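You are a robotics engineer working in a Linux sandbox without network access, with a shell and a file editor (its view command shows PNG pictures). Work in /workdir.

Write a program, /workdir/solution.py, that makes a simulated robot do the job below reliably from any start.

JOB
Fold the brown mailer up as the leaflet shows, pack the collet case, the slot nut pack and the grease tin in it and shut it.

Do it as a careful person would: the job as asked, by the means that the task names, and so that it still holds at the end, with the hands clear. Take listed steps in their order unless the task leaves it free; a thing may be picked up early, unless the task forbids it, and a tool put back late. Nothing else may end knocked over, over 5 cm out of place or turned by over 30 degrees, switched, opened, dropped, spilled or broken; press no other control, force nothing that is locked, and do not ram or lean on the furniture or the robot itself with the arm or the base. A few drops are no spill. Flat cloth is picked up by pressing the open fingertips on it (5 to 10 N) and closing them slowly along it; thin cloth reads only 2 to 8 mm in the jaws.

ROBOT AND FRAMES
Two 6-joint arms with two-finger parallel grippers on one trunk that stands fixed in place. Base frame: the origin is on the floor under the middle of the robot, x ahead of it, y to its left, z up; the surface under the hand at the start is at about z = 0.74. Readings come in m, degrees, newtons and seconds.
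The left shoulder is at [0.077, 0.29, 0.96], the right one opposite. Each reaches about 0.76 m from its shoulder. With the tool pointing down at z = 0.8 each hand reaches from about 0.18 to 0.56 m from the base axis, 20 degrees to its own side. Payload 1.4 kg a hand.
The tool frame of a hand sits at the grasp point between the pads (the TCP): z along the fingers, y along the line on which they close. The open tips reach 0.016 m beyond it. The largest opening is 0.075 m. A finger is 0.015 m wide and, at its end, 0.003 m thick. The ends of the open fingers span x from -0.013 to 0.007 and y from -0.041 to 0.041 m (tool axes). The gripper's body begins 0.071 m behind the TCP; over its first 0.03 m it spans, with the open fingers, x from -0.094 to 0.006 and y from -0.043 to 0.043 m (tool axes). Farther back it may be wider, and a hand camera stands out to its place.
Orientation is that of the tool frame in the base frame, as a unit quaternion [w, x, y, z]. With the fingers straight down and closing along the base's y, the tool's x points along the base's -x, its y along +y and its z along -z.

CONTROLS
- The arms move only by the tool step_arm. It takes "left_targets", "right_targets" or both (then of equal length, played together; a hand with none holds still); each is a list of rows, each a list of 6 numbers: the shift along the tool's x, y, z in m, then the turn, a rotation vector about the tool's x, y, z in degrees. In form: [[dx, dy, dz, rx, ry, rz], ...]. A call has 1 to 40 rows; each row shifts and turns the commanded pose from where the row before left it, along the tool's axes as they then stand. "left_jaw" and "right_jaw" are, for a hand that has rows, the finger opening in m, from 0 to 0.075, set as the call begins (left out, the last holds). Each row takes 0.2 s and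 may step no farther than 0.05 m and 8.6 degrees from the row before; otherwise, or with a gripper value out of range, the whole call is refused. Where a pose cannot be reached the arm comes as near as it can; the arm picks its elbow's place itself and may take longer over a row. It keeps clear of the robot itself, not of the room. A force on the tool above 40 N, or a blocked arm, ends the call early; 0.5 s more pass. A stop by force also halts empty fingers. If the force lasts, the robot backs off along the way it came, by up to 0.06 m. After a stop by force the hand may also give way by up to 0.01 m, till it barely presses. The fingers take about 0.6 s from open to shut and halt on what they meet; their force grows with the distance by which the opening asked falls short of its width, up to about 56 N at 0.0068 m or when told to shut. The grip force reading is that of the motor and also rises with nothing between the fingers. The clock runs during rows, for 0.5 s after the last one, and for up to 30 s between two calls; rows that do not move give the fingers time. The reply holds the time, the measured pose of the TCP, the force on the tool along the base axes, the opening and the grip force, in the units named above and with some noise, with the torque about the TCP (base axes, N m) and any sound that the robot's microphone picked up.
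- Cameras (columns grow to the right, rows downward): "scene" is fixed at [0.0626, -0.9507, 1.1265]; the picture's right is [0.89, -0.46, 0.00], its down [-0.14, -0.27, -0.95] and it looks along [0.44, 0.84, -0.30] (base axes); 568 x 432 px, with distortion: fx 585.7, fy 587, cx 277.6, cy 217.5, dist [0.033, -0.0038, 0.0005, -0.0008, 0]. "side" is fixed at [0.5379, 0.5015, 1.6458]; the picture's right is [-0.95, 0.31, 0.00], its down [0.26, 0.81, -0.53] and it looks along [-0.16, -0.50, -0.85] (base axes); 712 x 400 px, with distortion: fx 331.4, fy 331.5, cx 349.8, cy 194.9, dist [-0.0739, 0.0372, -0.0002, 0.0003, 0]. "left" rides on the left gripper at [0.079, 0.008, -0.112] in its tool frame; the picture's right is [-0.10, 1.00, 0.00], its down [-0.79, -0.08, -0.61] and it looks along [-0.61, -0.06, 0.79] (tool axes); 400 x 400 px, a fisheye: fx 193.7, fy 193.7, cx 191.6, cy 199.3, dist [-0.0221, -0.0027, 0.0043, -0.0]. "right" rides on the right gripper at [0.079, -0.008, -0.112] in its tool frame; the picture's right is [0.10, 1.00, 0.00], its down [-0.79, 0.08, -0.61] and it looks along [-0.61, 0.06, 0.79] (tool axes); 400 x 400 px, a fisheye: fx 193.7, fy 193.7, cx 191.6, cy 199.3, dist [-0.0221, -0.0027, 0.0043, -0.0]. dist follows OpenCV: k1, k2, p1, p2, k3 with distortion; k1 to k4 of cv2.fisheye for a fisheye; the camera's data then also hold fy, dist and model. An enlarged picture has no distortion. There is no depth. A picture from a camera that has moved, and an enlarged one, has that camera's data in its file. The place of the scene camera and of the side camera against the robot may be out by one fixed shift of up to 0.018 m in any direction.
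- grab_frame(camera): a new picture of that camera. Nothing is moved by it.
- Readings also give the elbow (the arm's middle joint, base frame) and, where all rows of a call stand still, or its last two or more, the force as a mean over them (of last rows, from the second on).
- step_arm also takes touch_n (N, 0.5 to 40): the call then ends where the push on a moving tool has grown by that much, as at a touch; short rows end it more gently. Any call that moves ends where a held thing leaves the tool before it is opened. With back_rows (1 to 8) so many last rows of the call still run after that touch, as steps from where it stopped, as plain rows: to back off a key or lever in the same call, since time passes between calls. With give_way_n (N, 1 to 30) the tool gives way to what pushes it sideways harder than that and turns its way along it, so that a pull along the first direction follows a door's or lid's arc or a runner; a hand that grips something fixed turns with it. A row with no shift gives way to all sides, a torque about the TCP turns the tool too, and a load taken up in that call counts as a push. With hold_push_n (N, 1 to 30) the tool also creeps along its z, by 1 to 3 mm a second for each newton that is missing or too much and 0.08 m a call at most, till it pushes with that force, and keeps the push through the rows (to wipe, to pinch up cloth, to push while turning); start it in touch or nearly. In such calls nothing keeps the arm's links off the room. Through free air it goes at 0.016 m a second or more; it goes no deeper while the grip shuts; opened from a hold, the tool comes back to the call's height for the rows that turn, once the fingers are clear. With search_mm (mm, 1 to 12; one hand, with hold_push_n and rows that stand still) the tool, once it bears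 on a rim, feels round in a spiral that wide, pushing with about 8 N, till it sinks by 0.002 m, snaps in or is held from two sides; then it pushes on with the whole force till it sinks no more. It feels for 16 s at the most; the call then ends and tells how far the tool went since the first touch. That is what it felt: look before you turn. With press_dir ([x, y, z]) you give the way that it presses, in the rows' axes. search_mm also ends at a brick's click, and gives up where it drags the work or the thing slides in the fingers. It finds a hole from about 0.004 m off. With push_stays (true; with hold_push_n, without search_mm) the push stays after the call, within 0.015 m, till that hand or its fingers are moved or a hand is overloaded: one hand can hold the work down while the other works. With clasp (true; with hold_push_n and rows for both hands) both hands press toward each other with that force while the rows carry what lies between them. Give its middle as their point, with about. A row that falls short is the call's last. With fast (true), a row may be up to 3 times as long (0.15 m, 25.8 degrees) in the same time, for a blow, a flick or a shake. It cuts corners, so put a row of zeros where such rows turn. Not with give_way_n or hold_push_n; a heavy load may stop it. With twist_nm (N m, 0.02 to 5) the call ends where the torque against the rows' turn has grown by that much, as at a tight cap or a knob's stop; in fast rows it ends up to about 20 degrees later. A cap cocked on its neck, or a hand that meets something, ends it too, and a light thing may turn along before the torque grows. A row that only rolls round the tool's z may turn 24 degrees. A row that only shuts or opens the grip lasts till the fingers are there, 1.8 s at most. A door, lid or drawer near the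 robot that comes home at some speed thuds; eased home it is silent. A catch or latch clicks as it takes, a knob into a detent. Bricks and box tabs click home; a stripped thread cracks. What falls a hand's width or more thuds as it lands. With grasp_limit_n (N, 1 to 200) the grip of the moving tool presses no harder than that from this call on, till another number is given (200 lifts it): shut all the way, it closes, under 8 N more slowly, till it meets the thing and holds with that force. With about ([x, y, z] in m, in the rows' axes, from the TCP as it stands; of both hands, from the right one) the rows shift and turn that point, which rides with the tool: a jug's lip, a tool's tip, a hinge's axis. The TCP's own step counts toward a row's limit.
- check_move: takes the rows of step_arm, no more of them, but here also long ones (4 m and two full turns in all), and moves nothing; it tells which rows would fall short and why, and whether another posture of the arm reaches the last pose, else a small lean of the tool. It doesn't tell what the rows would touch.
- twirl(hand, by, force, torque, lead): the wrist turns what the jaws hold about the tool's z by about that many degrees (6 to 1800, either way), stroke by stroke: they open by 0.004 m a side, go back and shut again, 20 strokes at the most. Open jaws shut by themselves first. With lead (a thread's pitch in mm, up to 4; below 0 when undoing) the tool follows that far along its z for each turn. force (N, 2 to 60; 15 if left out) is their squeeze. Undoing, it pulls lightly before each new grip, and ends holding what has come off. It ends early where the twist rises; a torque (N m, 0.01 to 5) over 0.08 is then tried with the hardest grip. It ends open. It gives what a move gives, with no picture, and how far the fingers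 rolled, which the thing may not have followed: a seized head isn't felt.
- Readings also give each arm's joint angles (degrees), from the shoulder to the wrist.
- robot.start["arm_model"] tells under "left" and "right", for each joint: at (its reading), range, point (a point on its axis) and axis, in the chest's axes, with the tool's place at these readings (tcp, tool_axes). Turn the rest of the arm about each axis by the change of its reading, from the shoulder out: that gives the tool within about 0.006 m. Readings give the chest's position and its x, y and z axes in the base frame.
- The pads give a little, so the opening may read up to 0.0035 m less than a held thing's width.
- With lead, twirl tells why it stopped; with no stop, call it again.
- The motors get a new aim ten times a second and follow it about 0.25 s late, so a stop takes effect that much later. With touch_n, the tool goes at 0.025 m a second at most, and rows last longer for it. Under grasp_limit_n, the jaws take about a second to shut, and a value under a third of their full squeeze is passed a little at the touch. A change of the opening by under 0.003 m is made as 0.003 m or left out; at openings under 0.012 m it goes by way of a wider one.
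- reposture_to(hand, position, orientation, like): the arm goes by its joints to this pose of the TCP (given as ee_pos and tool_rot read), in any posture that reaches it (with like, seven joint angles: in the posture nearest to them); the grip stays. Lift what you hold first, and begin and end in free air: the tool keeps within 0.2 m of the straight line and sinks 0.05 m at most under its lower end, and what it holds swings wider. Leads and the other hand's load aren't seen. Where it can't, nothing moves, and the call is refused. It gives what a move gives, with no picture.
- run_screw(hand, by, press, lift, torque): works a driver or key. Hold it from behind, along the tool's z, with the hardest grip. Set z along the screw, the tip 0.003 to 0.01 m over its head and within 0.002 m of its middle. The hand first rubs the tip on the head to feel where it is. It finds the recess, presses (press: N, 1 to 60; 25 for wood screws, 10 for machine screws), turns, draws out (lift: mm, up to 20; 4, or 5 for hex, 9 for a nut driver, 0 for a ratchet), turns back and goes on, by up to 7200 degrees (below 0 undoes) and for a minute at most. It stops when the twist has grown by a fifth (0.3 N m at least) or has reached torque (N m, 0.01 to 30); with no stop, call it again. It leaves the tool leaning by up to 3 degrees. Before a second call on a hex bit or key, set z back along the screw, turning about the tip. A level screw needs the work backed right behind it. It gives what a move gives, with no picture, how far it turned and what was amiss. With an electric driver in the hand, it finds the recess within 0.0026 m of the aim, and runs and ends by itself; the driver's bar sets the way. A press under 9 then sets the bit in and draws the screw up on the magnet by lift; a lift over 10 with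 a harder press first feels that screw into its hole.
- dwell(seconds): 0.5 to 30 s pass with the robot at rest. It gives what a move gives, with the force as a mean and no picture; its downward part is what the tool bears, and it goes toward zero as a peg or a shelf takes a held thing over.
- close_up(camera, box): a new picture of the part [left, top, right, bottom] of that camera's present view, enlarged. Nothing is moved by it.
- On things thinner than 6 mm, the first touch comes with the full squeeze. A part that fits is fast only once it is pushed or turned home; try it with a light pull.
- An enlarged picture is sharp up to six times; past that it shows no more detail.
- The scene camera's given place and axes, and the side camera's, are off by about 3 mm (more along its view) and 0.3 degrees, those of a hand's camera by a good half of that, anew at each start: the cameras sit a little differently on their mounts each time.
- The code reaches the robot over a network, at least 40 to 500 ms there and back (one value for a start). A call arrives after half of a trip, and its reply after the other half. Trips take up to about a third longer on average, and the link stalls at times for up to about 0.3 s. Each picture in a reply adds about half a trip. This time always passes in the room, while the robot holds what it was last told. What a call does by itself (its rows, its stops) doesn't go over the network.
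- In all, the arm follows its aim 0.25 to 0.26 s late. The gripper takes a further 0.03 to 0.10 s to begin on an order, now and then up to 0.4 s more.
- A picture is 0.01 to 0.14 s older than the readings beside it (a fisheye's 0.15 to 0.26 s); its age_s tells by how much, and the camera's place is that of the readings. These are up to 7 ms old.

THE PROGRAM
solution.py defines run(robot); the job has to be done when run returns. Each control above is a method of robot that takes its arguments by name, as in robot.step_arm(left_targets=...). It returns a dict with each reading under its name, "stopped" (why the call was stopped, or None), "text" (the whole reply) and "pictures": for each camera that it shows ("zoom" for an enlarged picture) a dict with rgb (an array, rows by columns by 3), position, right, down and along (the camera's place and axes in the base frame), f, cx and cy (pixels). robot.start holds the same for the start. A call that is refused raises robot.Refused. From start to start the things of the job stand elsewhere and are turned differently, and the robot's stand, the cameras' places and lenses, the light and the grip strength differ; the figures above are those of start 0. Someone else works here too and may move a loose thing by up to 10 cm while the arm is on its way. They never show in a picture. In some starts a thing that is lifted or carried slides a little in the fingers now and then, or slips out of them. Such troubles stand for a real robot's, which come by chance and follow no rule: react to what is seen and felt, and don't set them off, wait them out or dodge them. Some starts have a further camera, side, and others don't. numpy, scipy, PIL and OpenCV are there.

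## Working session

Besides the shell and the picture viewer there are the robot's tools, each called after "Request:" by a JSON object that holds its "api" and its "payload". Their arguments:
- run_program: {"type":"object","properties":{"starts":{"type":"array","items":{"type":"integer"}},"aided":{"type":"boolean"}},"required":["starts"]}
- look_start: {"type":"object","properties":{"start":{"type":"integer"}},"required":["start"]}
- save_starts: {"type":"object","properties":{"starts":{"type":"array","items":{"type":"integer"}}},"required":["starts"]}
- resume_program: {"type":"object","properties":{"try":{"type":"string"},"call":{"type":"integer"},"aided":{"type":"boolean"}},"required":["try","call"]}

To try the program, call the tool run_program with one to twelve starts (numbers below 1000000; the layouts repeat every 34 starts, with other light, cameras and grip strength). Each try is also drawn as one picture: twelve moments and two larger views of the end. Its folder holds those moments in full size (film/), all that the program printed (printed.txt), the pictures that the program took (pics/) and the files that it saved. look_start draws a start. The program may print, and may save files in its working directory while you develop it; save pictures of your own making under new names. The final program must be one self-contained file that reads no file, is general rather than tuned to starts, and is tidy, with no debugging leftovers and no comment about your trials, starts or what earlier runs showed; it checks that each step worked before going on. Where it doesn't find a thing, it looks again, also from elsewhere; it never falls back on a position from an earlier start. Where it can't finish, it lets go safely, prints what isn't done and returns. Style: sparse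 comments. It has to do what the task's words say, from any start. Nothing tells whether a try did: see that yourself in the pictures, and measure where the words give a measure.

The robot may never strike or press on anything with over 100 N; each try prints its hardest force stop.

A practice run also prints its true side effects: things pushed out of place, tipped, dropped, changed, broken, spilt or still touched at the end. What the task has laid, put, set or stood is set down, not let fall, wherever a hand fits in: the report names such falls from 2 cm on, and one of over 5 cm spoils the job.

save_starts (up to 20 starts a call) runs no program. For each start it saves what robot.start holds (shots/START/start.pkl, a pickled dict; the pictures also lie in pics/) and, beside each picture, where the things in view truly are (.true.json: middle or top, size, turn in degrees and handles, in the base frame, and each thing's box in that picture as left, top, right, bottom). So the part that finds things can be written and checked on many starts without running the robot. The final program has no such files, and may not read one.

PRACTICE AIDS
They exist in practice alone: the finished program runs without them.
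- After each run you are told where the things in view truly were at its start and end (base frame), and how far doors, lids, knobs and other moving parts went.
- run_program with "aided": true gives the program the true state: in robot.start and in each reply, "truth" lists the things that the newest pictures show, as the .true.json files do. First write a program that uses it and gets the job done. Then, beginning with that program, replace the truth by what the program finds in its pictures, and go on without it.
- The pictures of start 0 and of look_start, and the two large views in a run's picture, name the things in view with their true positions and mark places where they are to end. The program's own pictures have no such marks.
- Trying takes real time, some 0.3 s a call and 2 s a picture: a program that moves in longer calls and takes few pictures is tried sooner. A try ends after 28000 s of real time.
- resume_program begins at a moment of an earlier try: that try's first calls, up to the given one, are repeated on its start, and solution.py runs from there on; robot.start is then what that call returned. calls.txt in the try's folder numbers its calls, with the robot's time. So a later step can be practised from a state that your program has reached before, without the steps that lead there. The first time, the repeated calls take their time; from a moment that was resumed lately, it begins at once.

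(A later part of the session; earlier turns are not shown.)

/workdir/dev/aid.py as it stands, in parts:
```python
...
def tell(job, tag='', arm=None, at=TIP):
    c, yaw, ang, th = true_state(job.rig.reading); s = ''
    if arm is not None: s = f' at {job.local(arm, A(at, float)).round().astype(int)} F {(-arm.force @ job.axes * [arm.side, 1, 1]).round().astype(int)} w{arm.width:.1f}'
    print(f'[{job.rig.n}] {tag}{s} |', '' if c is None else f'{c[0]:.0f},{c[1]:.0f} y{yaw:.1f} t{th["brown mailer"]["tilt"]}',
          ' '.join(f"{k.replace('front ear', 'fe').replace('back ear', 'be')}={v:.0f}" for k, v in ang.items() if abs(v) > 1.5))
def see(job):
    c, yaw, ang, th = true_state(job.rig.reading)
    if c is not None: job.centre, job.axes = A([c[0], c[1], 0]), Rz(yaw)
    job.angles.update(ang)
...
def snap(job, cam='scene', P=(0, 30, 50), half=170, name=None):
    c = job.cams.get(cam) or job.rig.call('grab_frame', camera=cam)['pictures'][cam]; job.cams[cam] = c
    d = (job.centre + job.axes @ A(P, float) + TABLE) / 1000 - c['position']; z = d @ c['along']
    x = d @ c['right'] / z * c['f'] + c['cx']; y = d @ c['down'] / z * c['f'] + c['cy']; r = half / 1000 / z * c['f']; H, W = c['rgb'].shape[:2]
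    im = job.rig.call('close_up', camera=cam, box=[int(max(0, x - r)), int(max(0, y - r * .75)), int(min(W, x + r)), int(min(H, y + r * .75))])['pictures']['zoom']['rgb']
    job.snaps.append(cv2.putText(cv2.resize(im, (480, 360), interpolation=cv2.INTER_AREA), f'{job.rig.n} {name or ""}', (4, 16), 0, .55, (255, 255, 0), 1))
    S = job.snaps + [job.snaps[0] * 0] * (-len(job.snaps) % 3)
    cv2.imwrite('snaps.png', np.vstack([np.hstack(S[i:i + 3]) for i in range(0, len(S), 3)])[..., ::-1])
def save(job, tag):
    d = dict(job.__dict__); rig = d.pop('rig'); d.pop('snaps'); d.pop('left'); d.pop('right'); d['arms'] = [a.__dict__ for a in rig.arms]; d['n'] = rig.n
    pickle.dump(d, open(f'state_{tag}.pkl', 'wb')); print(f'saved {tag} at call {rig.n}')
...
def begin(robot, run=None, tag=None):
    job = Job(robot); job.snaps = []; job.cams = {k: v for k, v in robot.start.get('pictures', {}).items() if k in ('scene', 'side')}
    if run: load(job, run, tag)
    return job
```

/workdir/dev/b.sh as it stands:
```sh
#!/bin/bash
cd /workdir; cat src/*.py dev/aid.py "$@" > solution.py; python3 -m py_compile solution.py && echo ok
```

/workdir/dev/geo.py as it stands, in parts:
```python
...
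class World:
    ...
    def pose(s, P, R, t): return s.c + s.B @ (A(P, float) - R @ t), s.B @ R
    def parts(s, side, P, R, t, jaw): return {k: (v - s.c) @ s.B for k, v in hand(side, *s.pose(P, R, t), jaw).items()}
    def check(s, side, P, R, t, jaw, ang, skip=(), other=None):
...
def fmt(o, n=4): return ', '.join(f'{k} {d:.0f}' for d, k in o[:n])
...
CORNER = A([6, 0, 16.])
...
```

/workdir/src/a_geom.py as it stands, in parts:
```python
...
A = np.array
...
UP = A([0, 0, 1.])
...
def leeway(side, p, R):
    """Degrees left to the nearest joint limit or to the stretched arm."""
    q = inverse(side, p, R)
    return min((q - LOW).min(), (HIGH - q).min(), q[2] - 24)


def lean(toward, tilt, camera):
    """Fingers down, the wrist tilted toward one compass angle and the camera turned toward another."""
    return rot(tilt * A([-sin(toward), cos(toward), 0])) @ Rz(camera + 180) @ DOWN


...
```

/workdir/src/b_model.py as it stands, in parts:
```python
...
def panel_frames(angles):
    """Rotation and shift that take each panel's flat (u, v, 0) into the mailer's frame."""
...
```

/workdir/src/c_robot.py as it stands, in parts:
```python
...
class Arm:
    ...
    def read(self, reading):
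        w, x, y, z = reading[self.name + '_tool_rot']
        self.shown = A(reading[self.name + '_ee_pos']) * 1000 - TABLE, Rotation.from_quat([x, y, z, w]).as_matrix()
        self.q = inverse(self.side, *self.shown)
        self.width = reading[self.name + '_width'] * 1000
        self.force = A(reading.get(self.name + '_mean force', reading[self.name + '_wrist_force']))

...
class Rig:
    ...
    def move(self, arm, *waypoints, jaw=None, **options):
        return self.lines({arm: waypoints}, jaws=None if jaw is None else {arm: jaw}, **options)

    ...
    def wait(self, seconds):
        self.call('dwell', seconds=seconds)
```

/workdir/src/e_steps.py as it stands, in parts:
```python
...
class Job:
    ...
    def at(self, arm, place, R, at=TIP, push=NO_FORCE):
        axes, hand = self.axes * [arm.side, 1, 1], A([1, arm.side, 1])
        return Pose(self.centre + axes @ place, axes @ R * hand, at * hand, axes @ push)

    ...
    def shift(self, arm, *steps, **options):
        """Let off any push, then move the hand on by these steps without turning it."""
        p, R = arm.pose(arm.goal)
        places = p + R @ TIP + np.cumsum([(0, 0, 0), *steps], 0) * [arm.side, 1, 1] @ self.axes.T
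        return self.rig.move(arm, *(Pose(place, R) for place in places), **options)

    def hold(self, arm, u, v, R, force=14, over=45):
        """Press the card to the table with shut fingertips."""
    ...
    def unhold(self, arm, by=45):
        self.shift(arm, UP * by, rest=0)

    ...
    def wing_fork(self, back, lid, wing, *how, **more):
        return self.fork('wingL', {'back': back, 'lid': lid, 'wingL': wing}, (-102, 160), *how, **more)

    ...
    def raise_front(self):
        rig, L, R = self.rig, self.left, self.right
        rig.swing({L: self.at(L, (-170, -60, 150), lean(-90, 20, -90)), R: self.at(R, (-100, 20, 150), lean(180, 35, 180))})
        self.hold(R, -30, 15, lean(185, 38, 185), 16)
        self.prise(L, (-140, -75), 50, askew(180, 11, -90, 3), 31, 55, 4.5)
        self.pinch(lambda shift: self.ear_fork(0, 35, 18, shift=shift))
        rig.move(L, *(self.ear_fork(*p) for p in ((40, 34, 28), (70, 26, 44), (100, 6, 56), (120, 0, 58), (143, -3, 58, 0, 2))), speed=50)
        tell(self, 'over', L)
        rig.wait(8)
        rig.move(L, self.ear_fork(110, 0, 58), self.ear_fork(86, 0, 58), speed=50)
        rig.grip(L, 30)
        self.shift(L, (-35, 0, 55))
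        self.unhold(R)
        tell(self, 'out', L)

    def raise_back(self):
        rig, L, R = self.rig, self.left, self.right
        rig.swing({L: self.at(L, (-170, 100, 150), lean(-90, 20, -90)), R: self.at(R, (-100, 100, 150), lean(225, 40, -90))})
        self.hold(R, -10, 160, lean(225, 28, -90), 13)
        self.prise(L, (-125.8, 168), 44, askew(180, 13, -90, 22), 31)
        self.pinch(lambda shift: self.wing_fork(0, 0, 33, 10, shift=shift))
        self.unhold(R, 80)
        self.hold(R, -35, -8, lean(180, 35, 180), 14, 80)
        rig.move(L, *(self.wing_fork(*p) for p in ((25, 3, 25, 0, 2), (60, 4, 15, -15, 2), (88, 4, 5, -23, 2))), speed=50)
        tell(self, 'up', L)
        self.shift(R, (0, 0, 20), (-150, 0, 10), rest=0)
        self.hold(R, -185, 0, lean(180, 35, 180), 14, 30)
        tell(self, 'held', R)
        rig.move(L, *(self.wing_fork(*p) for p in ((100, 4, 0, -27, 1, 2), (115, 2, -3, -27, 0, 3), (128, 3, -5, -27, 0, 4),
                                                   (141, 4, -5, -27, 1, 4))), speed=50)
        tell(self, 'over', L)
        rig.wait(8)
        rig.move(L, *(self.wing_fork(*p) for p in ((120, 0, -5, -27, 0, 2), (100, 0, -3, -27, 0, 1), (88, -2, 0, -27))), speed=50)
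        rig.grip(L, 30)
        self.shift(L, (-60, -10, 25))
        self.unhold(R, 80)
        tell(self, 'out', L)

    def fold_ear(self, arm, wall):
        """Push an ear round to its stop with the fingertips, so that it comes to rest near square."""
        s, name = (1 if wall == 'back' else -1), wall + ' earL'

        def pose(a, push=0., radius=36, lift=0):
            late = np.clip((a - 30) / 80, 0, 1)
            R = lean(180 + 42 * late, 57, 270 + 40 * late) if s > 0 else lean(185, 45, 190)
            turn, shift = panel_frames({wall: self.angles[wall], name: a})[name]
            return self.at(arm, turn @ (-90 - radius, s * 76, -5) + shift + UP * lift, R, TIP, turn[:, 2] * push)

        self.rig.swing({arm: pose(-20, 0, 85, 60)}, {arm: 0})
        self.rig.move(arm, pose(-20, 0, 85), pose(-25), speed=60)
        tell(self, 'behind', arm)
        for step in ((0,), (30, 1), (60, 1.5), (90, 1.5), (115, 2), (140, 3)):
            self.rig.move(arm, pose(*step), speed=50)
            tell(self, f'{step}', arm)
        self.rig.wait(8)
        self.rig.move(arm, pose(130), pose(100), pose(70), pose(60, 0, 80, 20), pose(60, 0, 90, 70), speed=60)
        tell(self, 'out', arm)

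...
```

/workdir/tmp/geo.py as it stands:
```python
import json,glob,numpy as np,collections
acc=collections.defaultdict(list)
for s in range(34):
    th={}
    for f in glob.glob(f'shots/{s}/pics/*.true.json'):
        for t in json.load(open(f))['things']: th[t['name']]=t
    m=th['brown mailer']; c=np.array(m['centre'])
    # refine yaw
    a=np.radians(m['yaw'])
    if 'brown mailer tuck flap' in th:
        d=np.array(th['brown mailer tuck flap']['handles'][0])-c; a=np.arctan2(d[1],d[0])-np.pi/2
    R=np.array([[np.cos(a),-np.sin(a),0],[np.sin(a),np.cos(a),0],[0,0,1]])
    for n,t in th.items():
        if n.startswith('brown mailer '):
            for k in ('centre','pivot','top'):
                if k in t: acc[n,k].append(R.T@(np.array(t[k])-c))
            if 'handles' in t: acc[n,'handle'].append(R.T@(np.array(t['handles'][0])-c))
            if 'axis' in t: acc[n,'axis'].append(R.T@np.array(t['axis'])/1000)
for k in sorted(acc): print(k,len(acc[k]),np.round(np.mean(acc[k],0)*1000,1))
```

View /workdir/tmp/a.png

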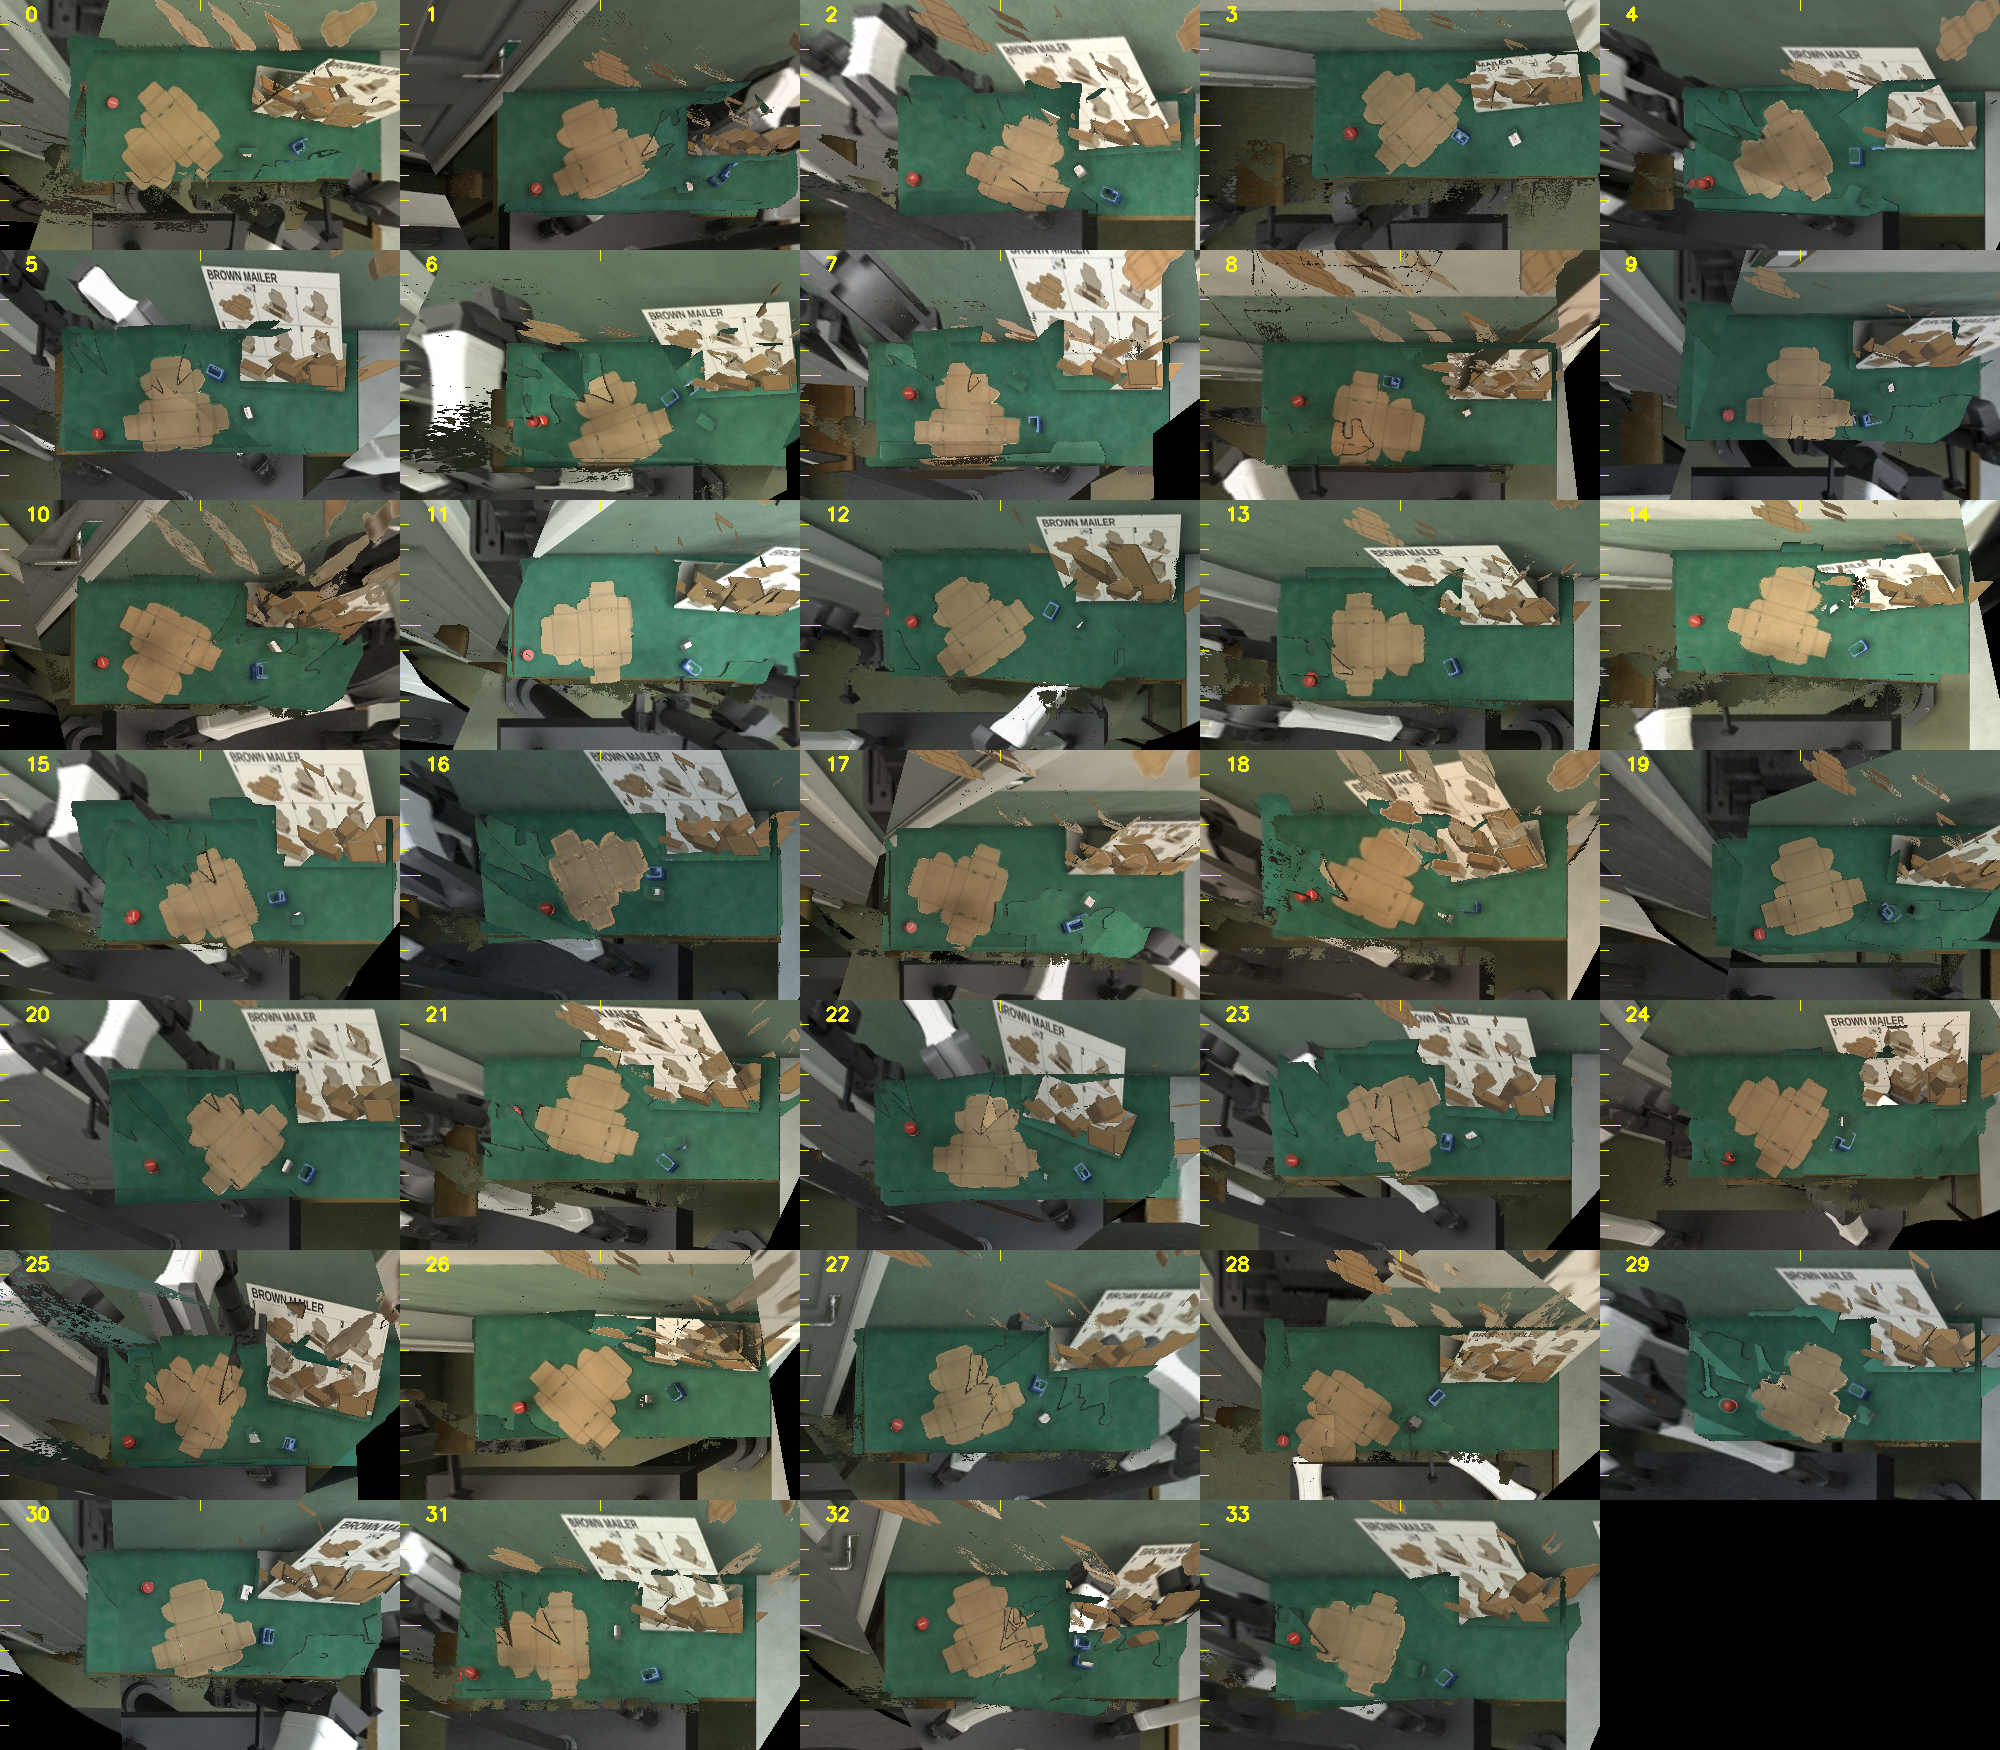

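```bash
cd /workdir; python3 - <<'E'
s=open('/workdir/src/e_steps.py').read()
a=s.index("        self.unhold(R, 80)\n        self.hold(R, -35"); b=s.index("        rig.move(L, *(self.wing_fork(*p) for p in ((100, 4, 0")
s=s[:a]+"""        self.unhold(R, 60)
        self.hold(R, -180, 0, lean(180, 35, 180), 14, 60)
        rig.move(L, *(self.wing_fork(*p) for p in ((25, 3, 25, 0, 1), (60, 4, 15, -15, 1, 1), (88, 4, 5, -23, 1, 1))), speed=50)
        tell(self, 'up', L)
"""+s[b:]
s=s.replace("""panel_frames({wall: self.angles[wall], name: a})[name]
            return self.at(arm, turn @ (-90 - radius, s * 76, -5)""","""panel_frames({wall: 84 + 6 * late, name: a})[name]
            return self.at(arm, turn @ (-90 - radius, s * 70, -5)""")
s=s.replace("((0,), (30, 1), (60, 1.5), (90, 1.5), (115, 2), (140, 3))","((0,), (30, 1), (60, 1.5), (90, 1.5), (115, 1.5), (140, 1.5))")
open('/workdir/src/e_steps.py','w').write(s)
E
cat > dev/x1.py <<'E'
def run(robot):
    job = begin(robot, '035_start9', 'b'); rig = job.rig; L, R = rig.arms
    job.raise_back(); see(job)
    save(job, 'c')
    for arm in (L, R):
        other = job.other(arm)
        job.hold(other, -35, 0, lean(180, 42, 180), 14, 80)
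        job.fold_ear(arm, 'back'); see(job)
        job.fold_ear(arm, 'front'); see(job)
        job.shift(other, (0, 0, 20), (-100, 0, 70))
        save(job, 'd' + arm.name)
    snap(job, 'side')
E
dev/b.sh dev/x1.py
```

```text
ok
```

Request:
{"api": "resume_program", "payload": {"try": "035_start9", "call": 39, "aided": true}}

```text
start 9: the program ran to its end; ended at 208 s after 49 calls; force stops 0; side effects: mailer is still touched; picture: runs/037_start9/film.png
truly, at the start (base frame, m): brown mailer middle [0.358, 0.008, 0.741], turned -91.0 degrees; collet case middle [0.331, -0.247, 0.75], turned 106.0 degrees; brown mailer inside top [0.362, 0.008, 0.743], turned -91.0 degrees; slot nut pack middle [0.457, -0.354, 0.751], turned -76.0 degrees; grease tin middle [0.347, 0.286, 0.749], turned -118.0 degrees; brown mailer right inner wall middle [0.354, -0.171, 0.741], turned to 0.0 degrees (shut 90.0, open 0.0); brown mailer right wall top middle [0.354, -0.142, 0.741], turned to 0.0 degrees (shut 90.0, open 0.0); brown mailer left front ear middle [0.281, 0.123, 0.741], turned to -0.0 degrees (shut 90.0, open 0.0); brown mailer left outer wall middle [0.361, 0.128, 0.741], turned to -0.0 degrees (shut 90.0, open 0.0); brown mailer left wall top middle [0.361, 0.158, 0.741], turned to 0.0 degrees (shut 90.0, open 0.0); brown mailer right outer wall middle [0.355, -0.112, 0.741], turned to -0.0 degrees (shut 90.0, open 0.0); brown mailer left inner wall middle [0.362, 0.187, 0.741], turned to 0.0 degrees (shut 90.0, open 0.0); brown mailer front wall middle [0.278, 0.01, 0.741], turned to 0.0 degrees (shut 90.0, open 0.0); brown mailer right front ear middle [0.276, -0.104, 0.741], turned to -0.0 degrees (shut 90.0, open 0.0);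 brown mailer right back ear middle [0.434, -0.107, 0.741], turned to 0.0 degrees (shut 90.0, open 0.0); brown mailer left back ear middle [0.44, 0.12, 0.741], turned to 0.0 degrees (shut 90.0, open 0.0)
truly, at the end (base frame, m): brown mailer middle [0.355, 0.043, 0.741], turned -79.0 degrees; collet case middle [0.331, -0.247, 0.75], turned 106.0 degrees; brown mailer inside top [0.359, 0.044, 0.743], turned -79.0 degrees; slot nut pack middle [0.457, -0.354, 0.751], turned -76.0 degrees; grease tin middle [0.347, 0.286, 0.749], turned -118.0 degrees; brown mailer left front ear middle [0.278, 0.144, 0.767], turned to 3.4 degrees (shut 90.0, open 0.0); brown mailer front wall middle [0.299, 0.032, 0.767], turned to 82.1 degrees (shut 90.0, open 0.0); brown mailer left wall top middle [0.326, 0.19, 0.742], turned to -0.3 degrees (shut 90.0, open 0.0); brown mailer left inner wall middle [0.32, 0.219, 0.742], turned to -0.4 degrees (shut 90.0, open 0.0); brown mailer left outer wall middle [0.332, 0.161, 0.742], turned to 0.4 degrees (shut 90.0, open 0.0); brown mailer right outer wall middle [0.378, -0.074, 0.742], turned to 0.0 degrees (shut 90.0, open 0.0); brown mailer back wall middle [0.434, 0.059, 0.741], turned to 0.0 degrees (shut 90.0, open 0.0); brown mailer right front ear middle [0.32, -0.079, 0.766], turned to -1.1 degrees (shut 90.0, open 0.0); brown mailer right back ear middle [0.455, -0.052, 0.742], turned to 1.2 degrees (shut 90.0, open 0.0); brown mailer right wall top middle [0.384, -0.104, 0.742], turned to -0.1 degrees (shut 90.0, open 0.0); brown mailer lid middle [0.468, 0.066, 0.793], turned to 81.3 degrees (shut 90.0, open 0.0)
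truly, parts that move: brown mailer right inner wall turns from 90 (shut) to 0 (open) degrees: 0 at the start, 0 to 5.7 on the way, 0.4 at the end; brown mailer right wall top turns from 90 (shut) to 0 (open) degrees: 0 at the start, -0.1 to 8.2 on the way, -0.1 at the end; brown mailer left front ear turns from 90 (shut) to 0 (open) degrees: -0 at the start, -0 to 3.4 on the way, 3.4 at the end; brown mailer left outer wall turns from 90 (shut) to 0 (open) degrees: -0 at the start, -0 to 0.4 on the way, 0.4 at the end; brown mailer left wall top turns from 90 (shut) to 0 (open) degrees: 0 at the start, -0.3 to 0 on the way, -0.3 at the end; brown mailer right outer wall turns from 90 (shut) to 0 (open) degrees: -0 at the start, -0.4 to 2.7 on the way, 0 at the end; brown mailer left inner wall turns from 90 (shut) to 0 (open) degrees: 0 at the start, -0.4 to 0 on the way, -0.4 at the end; brown mailer front wall turns from 90 (shut) to 0 (open) degrees: 0 at the start, 0 to 82.3 on the way, 82.1 at the end
[53] prised 34 in 5 at [-138  166   20] F [ 0 -1  1] w74.5 | 397,48 y-91.4 t0 wingL=11
[61] shut at [-105  161   14] F [ 2 -1  0] w2.0 | 397,48 y-91.4 t0 wingL=32
[66] up at [-97  60 123] F [ 1 -3 -1] w2.2 | 369,42 y-83.4 t16 front=82 back=5 lid=91 wingL=-2 outerR=3 topR=8 innerR=6
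[67] over at [-110  -31   60] F [ 8  0 -3] w2.2 | 337,38 y-73.0 t5 front=82 back=9 lid=139 wingL=-11 outerR=3 topR=3
[72] out at [-163   49  133] F [-2  1  0] w30.0 | 355,43 y-78.6 t0 front=82 lid=81
saved c at call 72
[77] behind at [-123   74   14] F [ 0 -1  0] w0.0 | 355,43 y-78.7 t0 front=82 lid=81
[78] (0,) at [-128   60   15] F [0 0 1] w0.0 | 355,43 y-78.7 t0 front=82 lid=81
[79] (30, 1) at [-125   37   17] F [ 0 -2  2] w0.0 | 355,43 y-78.7 t0 front=82 lid=81 feL=3
[80] (60, 1.5) at [-112   20   21] F [ 1 -1  1] w0.0 | 355,43 y-78.7 t0 front=82 lid=81 feL=3
[81] (90, 1.5) at [-95  16  20] F [ 1  0 -1] w0.0 | 355,43 y-78.7 t0 front=82 lid=81 feL=3
[82] (115, 1.5) at [-79  21  22] F [ 0 -1 -1] w0.0 | 355,43 y-78.7 t0 front=82 lid=81 feL=3
[83] (140, 1.5) at [-65  34  25] F [1 1 0] w0.0 | 355,43 y-78.7 t0 front=82 lid=81 feL=3
  [85] text: left hand short: row 15 (row 15: the arm would meet the robot's body; short by 0.006 m and 0.0 degrees)
[85] out at [-138  -15   55] F [-1 -1  0] w0.0 | 355,43 y-78.8 t0 front=82 feL=3
  [87] text: left hand short: row 1 (row 1: the arm would meet the robot's body; short by 0.008 m and 7.0 degrees)
  [88] text: left hand short: row 2 (row 2: the arm would meet the robot's body; short by 0.004 m and 4.0 degrees)
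```

```bash
cd /workdir; python3 - <<'E'
s=open('/workdir/src/e_steps.py').read()
a=s.index("        self.unhold(R, 60)\n        self.hold(R, -180"); b=s.index("        tell(self, 'over', L)\n        rig.wait(8)\n        rig.move(L, *(self.wing_fork")
s=s[:a]+"""        self.unhold(R, 80)
        self.hold(R, -50, 0, lean(180, 45, 180), 14, 70)
        rig.move(L, *(self.wing_fork(*p) for p in ((25, 3, 25, 0, 2), (60, 4, 15, -15, 2), (84, 4, 5, -23, 1.5), (84, 4, 5, -23, 1, 3.5))), speed=50)
        tell(self, 'up', L)
        self.shift(R, (0, 0, 30), (-170, -20, 30), rest=0)
        tell(self, 'free', L)
        rig.move(L, *(self.wing_fork(*p) for p in ((100, 4, 0, -27, 1, 4), (115, 2, -3, -27, 0, 4), (128, 3, -5, -27, 0, 4),
                                                   (141, 4, -5, -27, 0, 5))), speed=50)
"""+s[b:]
s=s.replace("""        self.shift(L, (-60, -10, 25))
        self.unhold(R, 80)
""","""        self.shift(L, (-60, -10, 25))
""")
open('/workdir/src/e_steps.py','w').write(s)
s=open('/workdir/dev/x1.py').read()
s=s.replace("    save(job, 'c')\n","    save(job, 'c')\n    if job.angles['back'] < 60: return\n")
open('/workdir/dev/x1.py','w').write(s)
E
dev/b.sh dev/x1.py
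```

```text
ok
```

Request:
{"api": "resume_program", "payload": {"try": "035_start9", "call": 39, "aided": true}}

```text
start 9: the program ran to its end; ended at 308 s after 81 calls; force stops 0; side effects: none; picture: runs/038_start9/film.png
truly, at the start (base frame, m): brown mailer middle [0.358, 0.008, 0.741], turned -91.0 degrees; collet case middle [0.331, -0.247, 0.75], turned 106.0 degrees; brown mailer inside top [0.362, 0.008, 0.743], turned -91.0 degrees; slot nut pack middle [0.457, -0.354, 0.751], turned -76.0 degrees; grease tin middle [0.347, 0.286, 0.749], turned -118.0 degrees; brown mailer right inner wall middle [0.354, -0.171, 0.741], turned to 0.0 degrees (shut 90.0, open 0.0); brown mailer right wall top middle [0.354, -0.142, 0.741], turned to 0.0 degrees (shut 90.0, open 0.0); brown mailer left front ear middle [0.281, 0.123, 0.741], turned to -0.0 degrees (shut 90.0, open 0.0); brown mailer left outer wall middle [0.361, 0.128, 0.741], turned to -0.0 degrees (shut 90.0, open 0.0); brown mailer left wall top middle [0.361, 0.158, 0.741], turned to 0.0 degrees (shut 90.0, open 0.0); brown mailer right outer wall middle [0.355, -0.112, 0.741], turned to -0.0 degrees (shut 90.0, open 0.0); brown mailer left inner wall middle [0.362, 0.187, 0.741], turned to 0.0 degrees (shut 90.0, open 0.0); brown mailer front wall middle [0.278, 0.01, 0.741], turned to 0.0 degrees (shut 90.0, open 0.0); brown mailer right front ear middle [0.276, -0.104, 0.741], turned to -0.0 degrees (shut 90.0, open 0.0); brown mailer right back ear middle [0.434, -0.107, 0.741], turned to 0.0 degrees (shut 90.0, open 0.0); brown mailer left back ear middle [0.44, 0.12, 0.741], turned to 0.0 degrees (shut 90.0, open 0.0)
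truly, at the end (base frame, m): brown mailer middle [0.398, 0.035, 0.741], turned -88.0 degrees; collet case middle [0.331, -0.247, 0.75], turned 106.0 degrees; brown mailer inside top [0.402, 0.035, 0.743], turned -88.0 degrees; slot nut pack middle [0.457, -0.354, 0.751], turned -76.0 degrees; grease tin middle [0.347, 0.286, 0.749], turned -118.0 degrees; brown mailer right lid wing middle [0.491, -0.063, 0.842], turned to 1.1 degrees (shut 90.0, open 0.0); brown mailer right back ear middle [0.442, -0.058, 0.773], turned to 79.0 degrees (shut 90.0, open 0.0); brown mailer left front ear middle [0.358, 0.126, 0.771], turned to 83.7 degrees (shut 90.0, open 0.0); brown mailer left back ear middle [0.435, 0.131, 0.773], turned to 79.0 degrees (shut 90.0, open 0.0); brown mailer left lid wing middle [0.484, 0.14, 0.842], turned to -0.7 degrees (shut 90.0, open 0.0); brown mailer right wall top middle [0.404, -0.115, 0.742], turned to 1.1 degrees (shut 90.0, open 0.0); brown mailer right inner wall middle [0.405, -0.144, 0.743], turned to 0.1 degrees (shut 90.0, open 0.0); brown mailer left wall top middle [0.393, 0.185, 0.742], turned to 0.0 degrees (shut 90.0, open 0.0); brown mailer right outer wall middle [0.403, -0.085, 0.742], turned to 0.6 degrees (shut 90.0, open 0.0); brown mailer right front ear middle [0.365, -0.059, 0.771], turned to 83.3 degrees (shut 90.0, open 0.0); brown mailer left outer wall middle [0.394, 0.155, 0.742], turned to 0.0 degrees (shut 90.0, open 0.0)
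truly, parts that move: brown mailer right inner wall turns from 90 (shut) to 0 (open) degrees: 0 at the start, 0 to 0.2 on the way, 0.1 at the end; brown mailer right wall top turns from 90 (shut) to 0 (open) degrees: 0 at the start, 0 to 1.3 on the way, 1.1 at the end; brown mailer left front ear turns from 90 (shut) to 0 (open) degrees: -0 at the start, -0 to 141.4 on the way, 83.7 at the end; brown mailer left outer wall turns from 90 (shut) to 0 (open) degrees: -0 at the start, -0 to -0 on the way, 0 at the end; brown mailer left wall top turns from 90 (shut) to 0 (open) degrees: 0 at the start, 0 to 0.1 on the way, 0 at the end; brown mailer right outer wall turns from 90 (shut) to 0 (open) degrees: -0 at the start, -0 to 2.6 on the way, 0.6 at the end; brown mailer left inner wall turns from 90 (shut) to 0 (open) degrees: 0 at the start, 0 to 0.1 on the way, -0 at the end; brown mailer front wall turns from 90 (shut) to 0 (open) degrees: 0 at the start, 0 to 92.6 on the way, 77.8 at the end
7 back=73 feL=29 beL=79
[89] (60, 1.5) at [-114  -27   21] F [2 1 0] w0.0 | 398,35 y-87.8 t0 front=90 back=73 feL=59 beL=79
[90] (90, 1.5) at [-95 -20  20] F [ 2  1 -1] w0.0 | 398,35 y-87.8 t0 front=82 back=73 feL=92 beL=79
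[91] (115, 1.5) at [-77 -20  20] F [1 1 0] w0.0 | 398,35 y-87.8 t0 front=79 back=73 feL=117 beL=79
[92] (140, 1.5) at [-66 -33  18] F [0 0 1] w0.0 | 398,35 y-87.8 t0 front=76 back=73 feL=141 beL=79
[94] out at [-140   19   93] F [-1  0  0] w0.0 | 398,35 y-87.6 t0 front=75 back=73 feL=84 beL=79
saved dleft at call 95
  [99] text: the right forearm leant on something, up to 9 N
  [100] text: the right forearm leant on something, up to 14 N
[100] behind at [-125  104   57] F [ 0  1 -2] w0.0 | 398,35 y-87.8 t0 front=75 back=73 feL=84 beL=79
  [101] text: the right forearm leant on something, up to 13 N
[101] (0,) at [-127   74   34] F [ 0  1 -2] w0.0 | 398,35 y-87.8 t0 front=75 back=73 feL=84 beL=79
[102] (30, 1) at [-125   42   17] F [ 1 -1  1] w0.0 | 398,35 y-87.7 t0 front=75 back=80 feL=84 beL=79 beR=33
[103] (60, 1.5) at [-111   23   19] F [1 0 0] w0.0 | 398,35 y-87.7 t0 front=75 back=80 feL=84 beL=79 beR=66
[104] (90, 1.5) at [-93  17  20] F [1 0 2] w0.0 | 398,35 y-87.7 t0 front=75 back=80 feL=84 beL=79 beR=92
[105] (115, 1.5) at [-78  22  23] F [0 0 0] w0.0 | 398,35 y-87.7 t0 front=75 back=77 feL=84 beL=79 beR=114
[106] (140, 1.5) at [-66  32  23] F [ 1  0 -1] w0.0 | 398,35 y-87.8 t0 front=75 back=73 feL=84 beL=79 beR=134
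[108] out at [-141  -19   92] F [ 0 -1  0] w0.0 | 398,35 y-87.8 t0 front=75 back=71 feL=84 beL=79 beR=79
[110] behind at [-120  -75   15] F [ 0  1 -2] w0.0 | 398,35 y-87.8 t0 front=75 back=71 feL=84 beL=79 beR=79
[111] (0,) at [-125  -64   17] F [-1  1 -1] w0.0 | 398,35 y-87.8 t0 front=83 back=71 feL=84 beL=79 feR=6 beR=79
[112] (30, 1) at [-124  -47   18] F [0 1 0] w0.0 | 398,35 y-87.8 t0 front=93 back=71 feL=84 beL=79 feR=22 beR=79
[113] (60, 1.5) at [-112  -27   20] F [1 1 0] w0.0 | 398,35 y-87.8 t0 front=90 back=71 feL=84 beL=79 feR=62 beR=79
[114] (90, 1.5) at [-93 -17  21] F [ 2  2 -1] w0.0 | 398,35 y-87.8 t0 front=82 back=71 feL=84 beL=79 feR=94 beR=79
[115] (115, 1.5) at [-77 -21  19] F [ 1  0 -1] w0.0 | 398,35 y-87.8 t0 front=79 back=71 feL=84 beL=79 feR=117 beR=79
[116] (140, 1.5) at [-64 -32  17] F [ 0 -1  0] w0.0 | 398,35 y-87.8 t0 front=78 back=71 feL=84 beL=79 feR=140 beR=79
[118] out at [-140   20   90] F [-1 -1  0] w0.0 | 398,35 y-87.8 t0 front=78 back=71 feL=84 beL=79 beR=79
saved dright at call 119
```

```bash
cd /workdir; head -24 runs/038_start9/printed.txt
```

```text
[53] prised 36 in 5 at [-136  170   23] F [ 0 -1  1] w74.5 | 397,48 y-91.4 t0 wingL=11
[60] shut at [-104  161   13] F [ 2 -1  0] w2.2 | 397,48 y-91.4 t0 wingL=32
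[65] up at [-106   61  108] F [ 2 -4 -2] w2.2 | 397,47 y-91.4 t2 front=82 back=80 lid=7 wingL=7 outerR=2
[66] free at [-106   58  107] F [ 3 -1 -2] w2.2 | 394,45 y-89.6 t2 front=82 back=78 lid=9 feL=3 wingL=4 outerR=2
[67] over at [-96 -41  66] F [ 1  3 -8] w2.2 | 385,34 y-86.7 t0 front=82 back=136 lid=8 feL=3 beL=-2 wingL=-7
[71] out at [-163   49  133] F [-2  0  0] w30.0 | 398,35 y-87.8 t0 front=82 back=80
saved c at call 71
[76] behind at [-123   74   14] F [ 0 -1  1] w0.0 | 398,35 y-87.8 t0 front=82 back=79
[77] (0,) at [-126   61   16] F [-1 -2  2] w0.0 | 398,35 y-87.8 t0 front=82 back=79 beL=9
[78] (30, 1) at [-125   44   19] F [ 1 -2  1] w0.0 | 398,35 y-88.0 t0 front=82 back=79 feL=3 beL=35
[79] (60, 1.5) at [-113   23   20] F [1 0 1] w0.0 | 398,35 y-88.0 t0 front=82 back=79 feL=3 beL=67
[80] (90, 1.5) at [-95  17  22] F [ 0 -1  1] w0.0 | 398,35 y-88.0 t0 front=82 back=79 feL=3 beL=92
[81] (115, 1.5) at [-79  19  20] F [1 1 0] w0.0 | 398,35 y-88.0 t0 front=82 back=77 feL=3 beL=113
[82] (140, 1.5) at [-67  31  23] F [ 2  1 -1] w0.0 | 398,35 y-87.8 t0 front=82 back=73 feL=3 beL=133
[84] out at [-140  -22   91] F [-1  0  0] w0.0 | 398,35 y-87.8 t0 front=82 back=73 feL=3 beL=79
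[86] behind at [-123  -77   15] F [ 1  0 -1] w0.0 | 398,35 y-87.8 t0 front=82 back=73 feL=3 beL=79
[87] (0,) at [-128  -63   16] F [1 2 0] w0.0 | 398,35 y-87.8 t0 front=82 back=73 feL=8 beL=79
[88] (30, 1) at [-125  -45   19] F [0 2 0] w0.0 | 398,35 y-87.8 t0 front=87 back=73 feL=29 beL=79
[89] (60, 1.5) at [-114  -27   21] F [2 1 0] w0.0 | 398,35 y-87.8 t0 front=90 back=73 feL=59 beL=79
[90] (90, 1.5) at [-95 -20  20] F [ 2  1 -1] w0.0 | 398,35 y-87.8 t0 front=82 back=73 feL=92 beL=79
[91] (115, 1.5) at [-77 -20  20] F [1 1 0] w0.0 | 398,35 y-87.8 t0 front=79 back=73 feL=117 beL=79
[92] (140, 1.5) at [-66 -33  18] F [0 0 1] w0.0 | 398,35 y-87.8 t0 front=76 back=73 feL=141 beL=79
[94] out at [-140   19   93] F [-1  0  0] w0.0 | 398,35 y-87.6 t0 front=75 back=73 feL=84 beL=79
saved dleft at call 95
```

View /workdir/runs/038_start9/snaps.png

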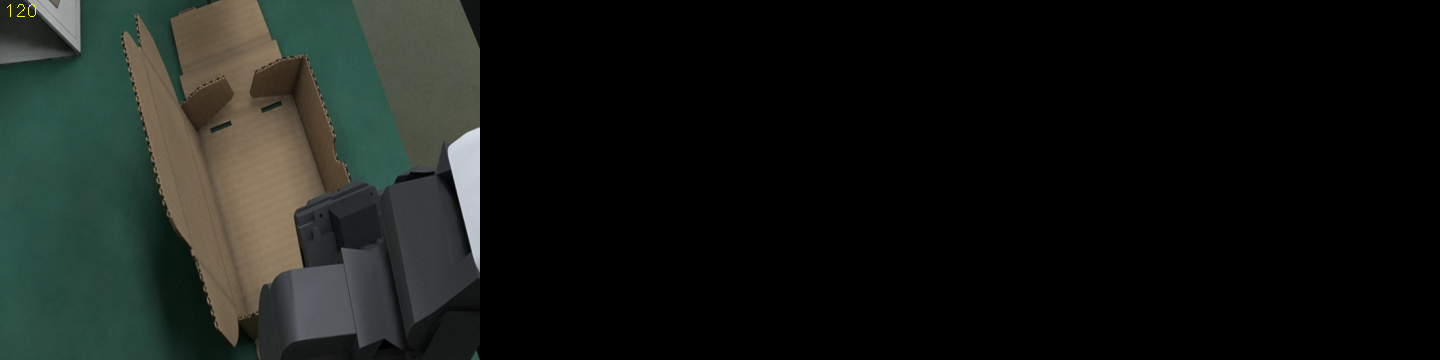

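```bash
cd /workdir; cat >> dev/geo.py <<'E'
def reach(H):
    V = np.vstack(list(H.values())); V = V[abs(V[:, 0]) > 190]
    return (V[:, 1] - .73 * V[:, 2]).max() if len(V) else -999
def chk(P, R, at, jaw, ang, skip=('tip',), xc=385, y=60, other=None, n=4):
    """left-hand notation; reports joints for both arms and the reach toward the leaflet for the right"""
    M = A([-1, 1, 1]); P = A(P, float); Pm, Rm, am = P * M, (R.T * M).T * [1, -1, 1], at * [1, -1, 1]; w = World(xc, y)
    o = [c for c in w.check(1, P, R, at, jaw, ang, skip, other) if c[1] != 'joint']
    j = [round(min(leeway(1, *World(x, y).pose(P, R, at)), leeway(-1, *World(x, y).pose(Pm, Rm, am)))) for x in (335, 385, 430)]
    return f'{fmt(o, n)} | joints {j} reach {reach(w.parts(-1, Pm, Rm, am, jaw)):.0f}'
E
cat > tmp/s_ear3.py <<'E'
exec(open('/workdir/dev/geo.py').read())
def ear(wall,a,x,jaw,r=36,lift=0,wa=82):
    s=1 if wall=='back' else -1; n=wall+' earL'; ang={'front':80,'back':82,'lid':2,n:max(a,0)}
    turn,shift=panel_frames({wall:wa,n:a})[n]; R=lean(*x); P=turn@(-90-r,s*70,-5)+shift+UP*lift
    at=A([0,np.sign(R[:,1]@[0,s,0])*jaw/2,16.])
    print(wall,a,x,jaw,P.round(),chk(P,R,at,jaw,ang,('tip',('f',n)) if a>=0 else ('tip',)))
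ear('back',-20,(180,57,270),0,85); ear('back',-25,(180,57,270),0)
for t in (45,50):
    ear('back',-15,(180,t,180),60,70,30); ear('back',-15,(180,t,180),60); ear('back',30,(180,t,180),60); ear('back',55,(185,t,180),60); ear('back',55,(185,t,180),0)
    ear('back',90,(200,t,180),0); ear('back',140,(205,t,180),0)
ear('front',-20,(185,45,190),0,85);ear('front',140,(185,45,190),0)
print('holder',chk((-35,0,3),lean(180,42,180),CORNER,0,dict(front=80,back=82,lid=2,**{'front earL':82,'back earL':82}),('tip',('f','base'),('fp','table'),('fm','table'))))
E
python3 tmp/s_ear3.py
```

```text
back -20 (180, 57, 270) 0 [-168.   90.   13.] fp-table 14, body-table 18, fm-table 18, fp-innerL 33 | joints [31, 27, 9] reach 171
back -25 (180, 57, 270) 0 [-121.   76.   15.] fm-back earL 8, fp-back earL 10, fp-table 16, fp-outerL 18 | joints [31, 31, 31] reach 155
back -15 (180, 45, 180) 60 [-156.   79.   44.] fp-wingL 13, body-wingL 32, fp-back earL 33, fm-innerL 43 | joints [24, 25, 25] reach 43
back -15 (180, 45, 180) 60 [-123.   70.   15.] fp-wingL -1, body-wingL 2, fp-back earL 8, fp-lid 13 | joints [33, 32, 32] reach 36
back 30 (180, 45, 180) 60 [-124.   43.   19.] fp-wingL 1, body-wingL 12, fp-lid 14, fm-outerL 18 | joints [33, 32, 32] reach 6
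back 55 (185, 45, 180) 60 [-115.   30.   21.] fm-front earL 14, fm-outerL 16, fp-wingL 18, fm-table 19 | joints [35, 37, 36] reach -13
back 55 (185, 45, 180) 0 [-115.   30.   21.] body-wingL 1, fp-wingL 18, body-lid 20, fm-outerL 20 | joints [38, 37, 36] reach 15
back 90 (200, 45, 180) 0 [-95.  21.  22.] fm-outerL 21, fp-outerL 22, fm-table 24, fm-base 24 | joints [27, 39, 46] reach -17
back 140 (205, 45, 180) 0 [-66.  30.  21.] body-wingL 16, fm-base 19, fp-base 21, fm-table 22 | joints [27, 39, 50] reach -15
back -15 (180, 50, 180) 60 [-156.   79.   44.] fp-wingL 20, fp-back earL 33, body-wingL 39, fm-innerL 42 | joints [20, 21, 22] reach 45
back -15 (180, 50, 180) 60 [-123.   70.   15.] fp-wingL -1, body-wingL 2, fp-back earL 9, fm-outerL 13 | joints [29, 29, 29] reach 46
back 30 (180, 50, 180) 60 [-124.   43.   19.] fp-wingL 2, body-wingL 13, fm-outerL 17, fp-outerL 17 | joints [29, 29, 29] reach 16
back 55 (185, 50, 180) 60 [-115.   30.   21.] fm-front earL 14, fm-outerL 15, fm-table 18, fp-outerL 19 | joints [34, 35, 35] reach -4
back 55 (185, 50, 180) 0 [-115.   30.   21.] body-wingL 3, fm-outerL 19, fp-outerL 19, fp-wingL 19 | joints [35, 34, 34] reach 25
back 90 (200, 50, 180) 0 [-95.  21.  22.] fm-outerL 19, fp-outerL 21, fm-table 22, fm-base 23 | joints [24, 37, 45] reach -8
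back 140 (205, 50, 180) 0 [-66.  30.  21.] fm-base 18, body-wingL 19, fp-base 20, fm-table 21 | joints [23, 35, 47] reach -7
front -20 (185, 45, 190) 0 [-168.  -90.   13.] fp-table 14, fm-table 15, cam-table 31, fp-front earL 32 | joints [15, 27, 32] reach -96
front 140 (185, 45, 190) 0 [-66. -30.  21.] fm-front 15, fp-base 20, fm-base 20, fp-table 23 | joints [29, 41, 46] reach -59
holder arm-tuck 1, body-front earL 8, body-back earL 8, fm-front earL 12 | joints [41, 49, 48] reach -9
```

```bash
cd /workdir; cat > tmp/s_ear4.py <<'E'
exec(open('/workdir/tmp/s_ear3.py').read().split("ear('back',-20")[0])
def ear(wall,a,x,jaw,r=36,lift=0,wa=82,h=16):
    s=1 if wall=='back' else -1; n=wall+' earL'; ang={'front':80,'back':82,'lid':2,n:max(a,0)}
    turn,shift=panel_frames({wall:wa,n:a})[n]; R=lean(*x); P=turn@(-90-r,s*(54+h),-5)+shift+UP*lift
    at=A([0,np.sign(R[:,1]@[0,s,0])*jaw/2,16.])
    print(wall,a,x,jaw,P.round(),chk(P,R,at,jaw,ang,('tip',('f',n)) if a>=0 else ('tip',)))
for x in ((180,52,168),(180,48,160),(175,50,160),(185,52,170),(180,50,150)):
    ear('back',-12,x,50,41,h=22); ear('back',30,x,50,38,h=20)
for x in ((190,48,165),(200,48,165)):
    ear('back',55,x,0); ear('back',90,x,0); ear('back',140,x,0,wa=88)
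E
python3 tmp/s_ear4.py
```

```text
back -12 (180, 52, 168) 50 [-129.   70.   21.] fp-wingL -1, fp-back earL 5, body-wingL 8, fm-topL 10 | joints [13, 14, 14] reach 70
back 30 (180, 52, 168) 50 [-125.   42.   23.] fm-outerL 12, fm-topL 12, fm-innerL 15, fm-table 15 | joints [14, 14, 15] reach 40
back -12 (180, 48, 160) 50 [-129.   70.   21.] fp-wingL -1, fp-back earL 3, fm-innerL 6, fm-topL 6 | joints [7, 7, 7] reach 73
back 30 (180, 48, 160) 50 [-125.   42.   23.] fm-topL 8, fm-innerL 9, fm-outerL 9, fm-table 11 | joints [8, 8, 8] reach 44
back -12 (175, 50, 160) 50 [-129.   70.   21.] fp-wingL -1, fp-back earL 4, body-wingL 6, fm-innerL 9 | joints [3, 3, 3] reach 84
back 30 (175, 50, 160) 50 [-125.   42.   23.] fm-topL 11, fm-innerL 11, fm-outerL 12, fm-table 14 | joints [4, 4, 4] reach 54
back -12 (185, 52, 170) 50 [-129.   70.   21.] fp-wingL -1, fp-back earL 4, fm-outerL 8, fm-topL 8 | joints [19, 19, 19] reach 61
back 30 (185, 52, 170) 50 [-125.   42.   23.] fm-outerL 10, fm-topL 11, fm-table 13, fm-innerL 14 | joints [20, 20, 20] reach 31
back -12 (180, 50, 150) 50 [-129.   70.   21.] fm-innerL -1, fp-back earL 0, fm-table 2, fm-topL 3 | joints [-6, -5, -5] reach 89
back 30 (180, 50, 150) 50 [-125.   42.   23.] fm-innerL 1, fm-topL 1, fm-table 4, fm-outerL 7 | joints [-5, -4, -4] reach 60
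back 55 (190, 48, 165) 0 [-115.   30.   21.] fm-outerL 18, fp-outerL 20, fm-table 21, body-wingL 22 | joints [24, 23, 23] reach 31
back 90 (190, 48, 165) 0 [-95.  21.  22.] fm-outerL 20, body-wingL 21, fp-outerL 21, fm-table 23 | joints [30, 28, 27] reach 20
back 140 (190, 48, 165) 0 [-66.  28.  18.] body-wingL 5, fm-base 16, fp-base 17, fm-table 19 | joints [33, 35, 33] reach 30
back 55 (200, 48, 165) 0 [-115.   30.   21.] fm-outerL 18, fp-outerL 20, fm-table 21, fp-table 23 | joints [25, 29, 28] reach 12
back 90 (200, 48, 165) 0 [-95.  21.  22.] fm-outerL 20, fp-outerL 22, fm-table 23, fm-base 24 | joints [22, 34, 32] reach 2
back 140 (200, 48, 165) 0 [-66.  28.  18.] body-wingL 14, fm-base 16, fp-base 18, fm-table 19 | joints [25, 37, 37] reach 12
```

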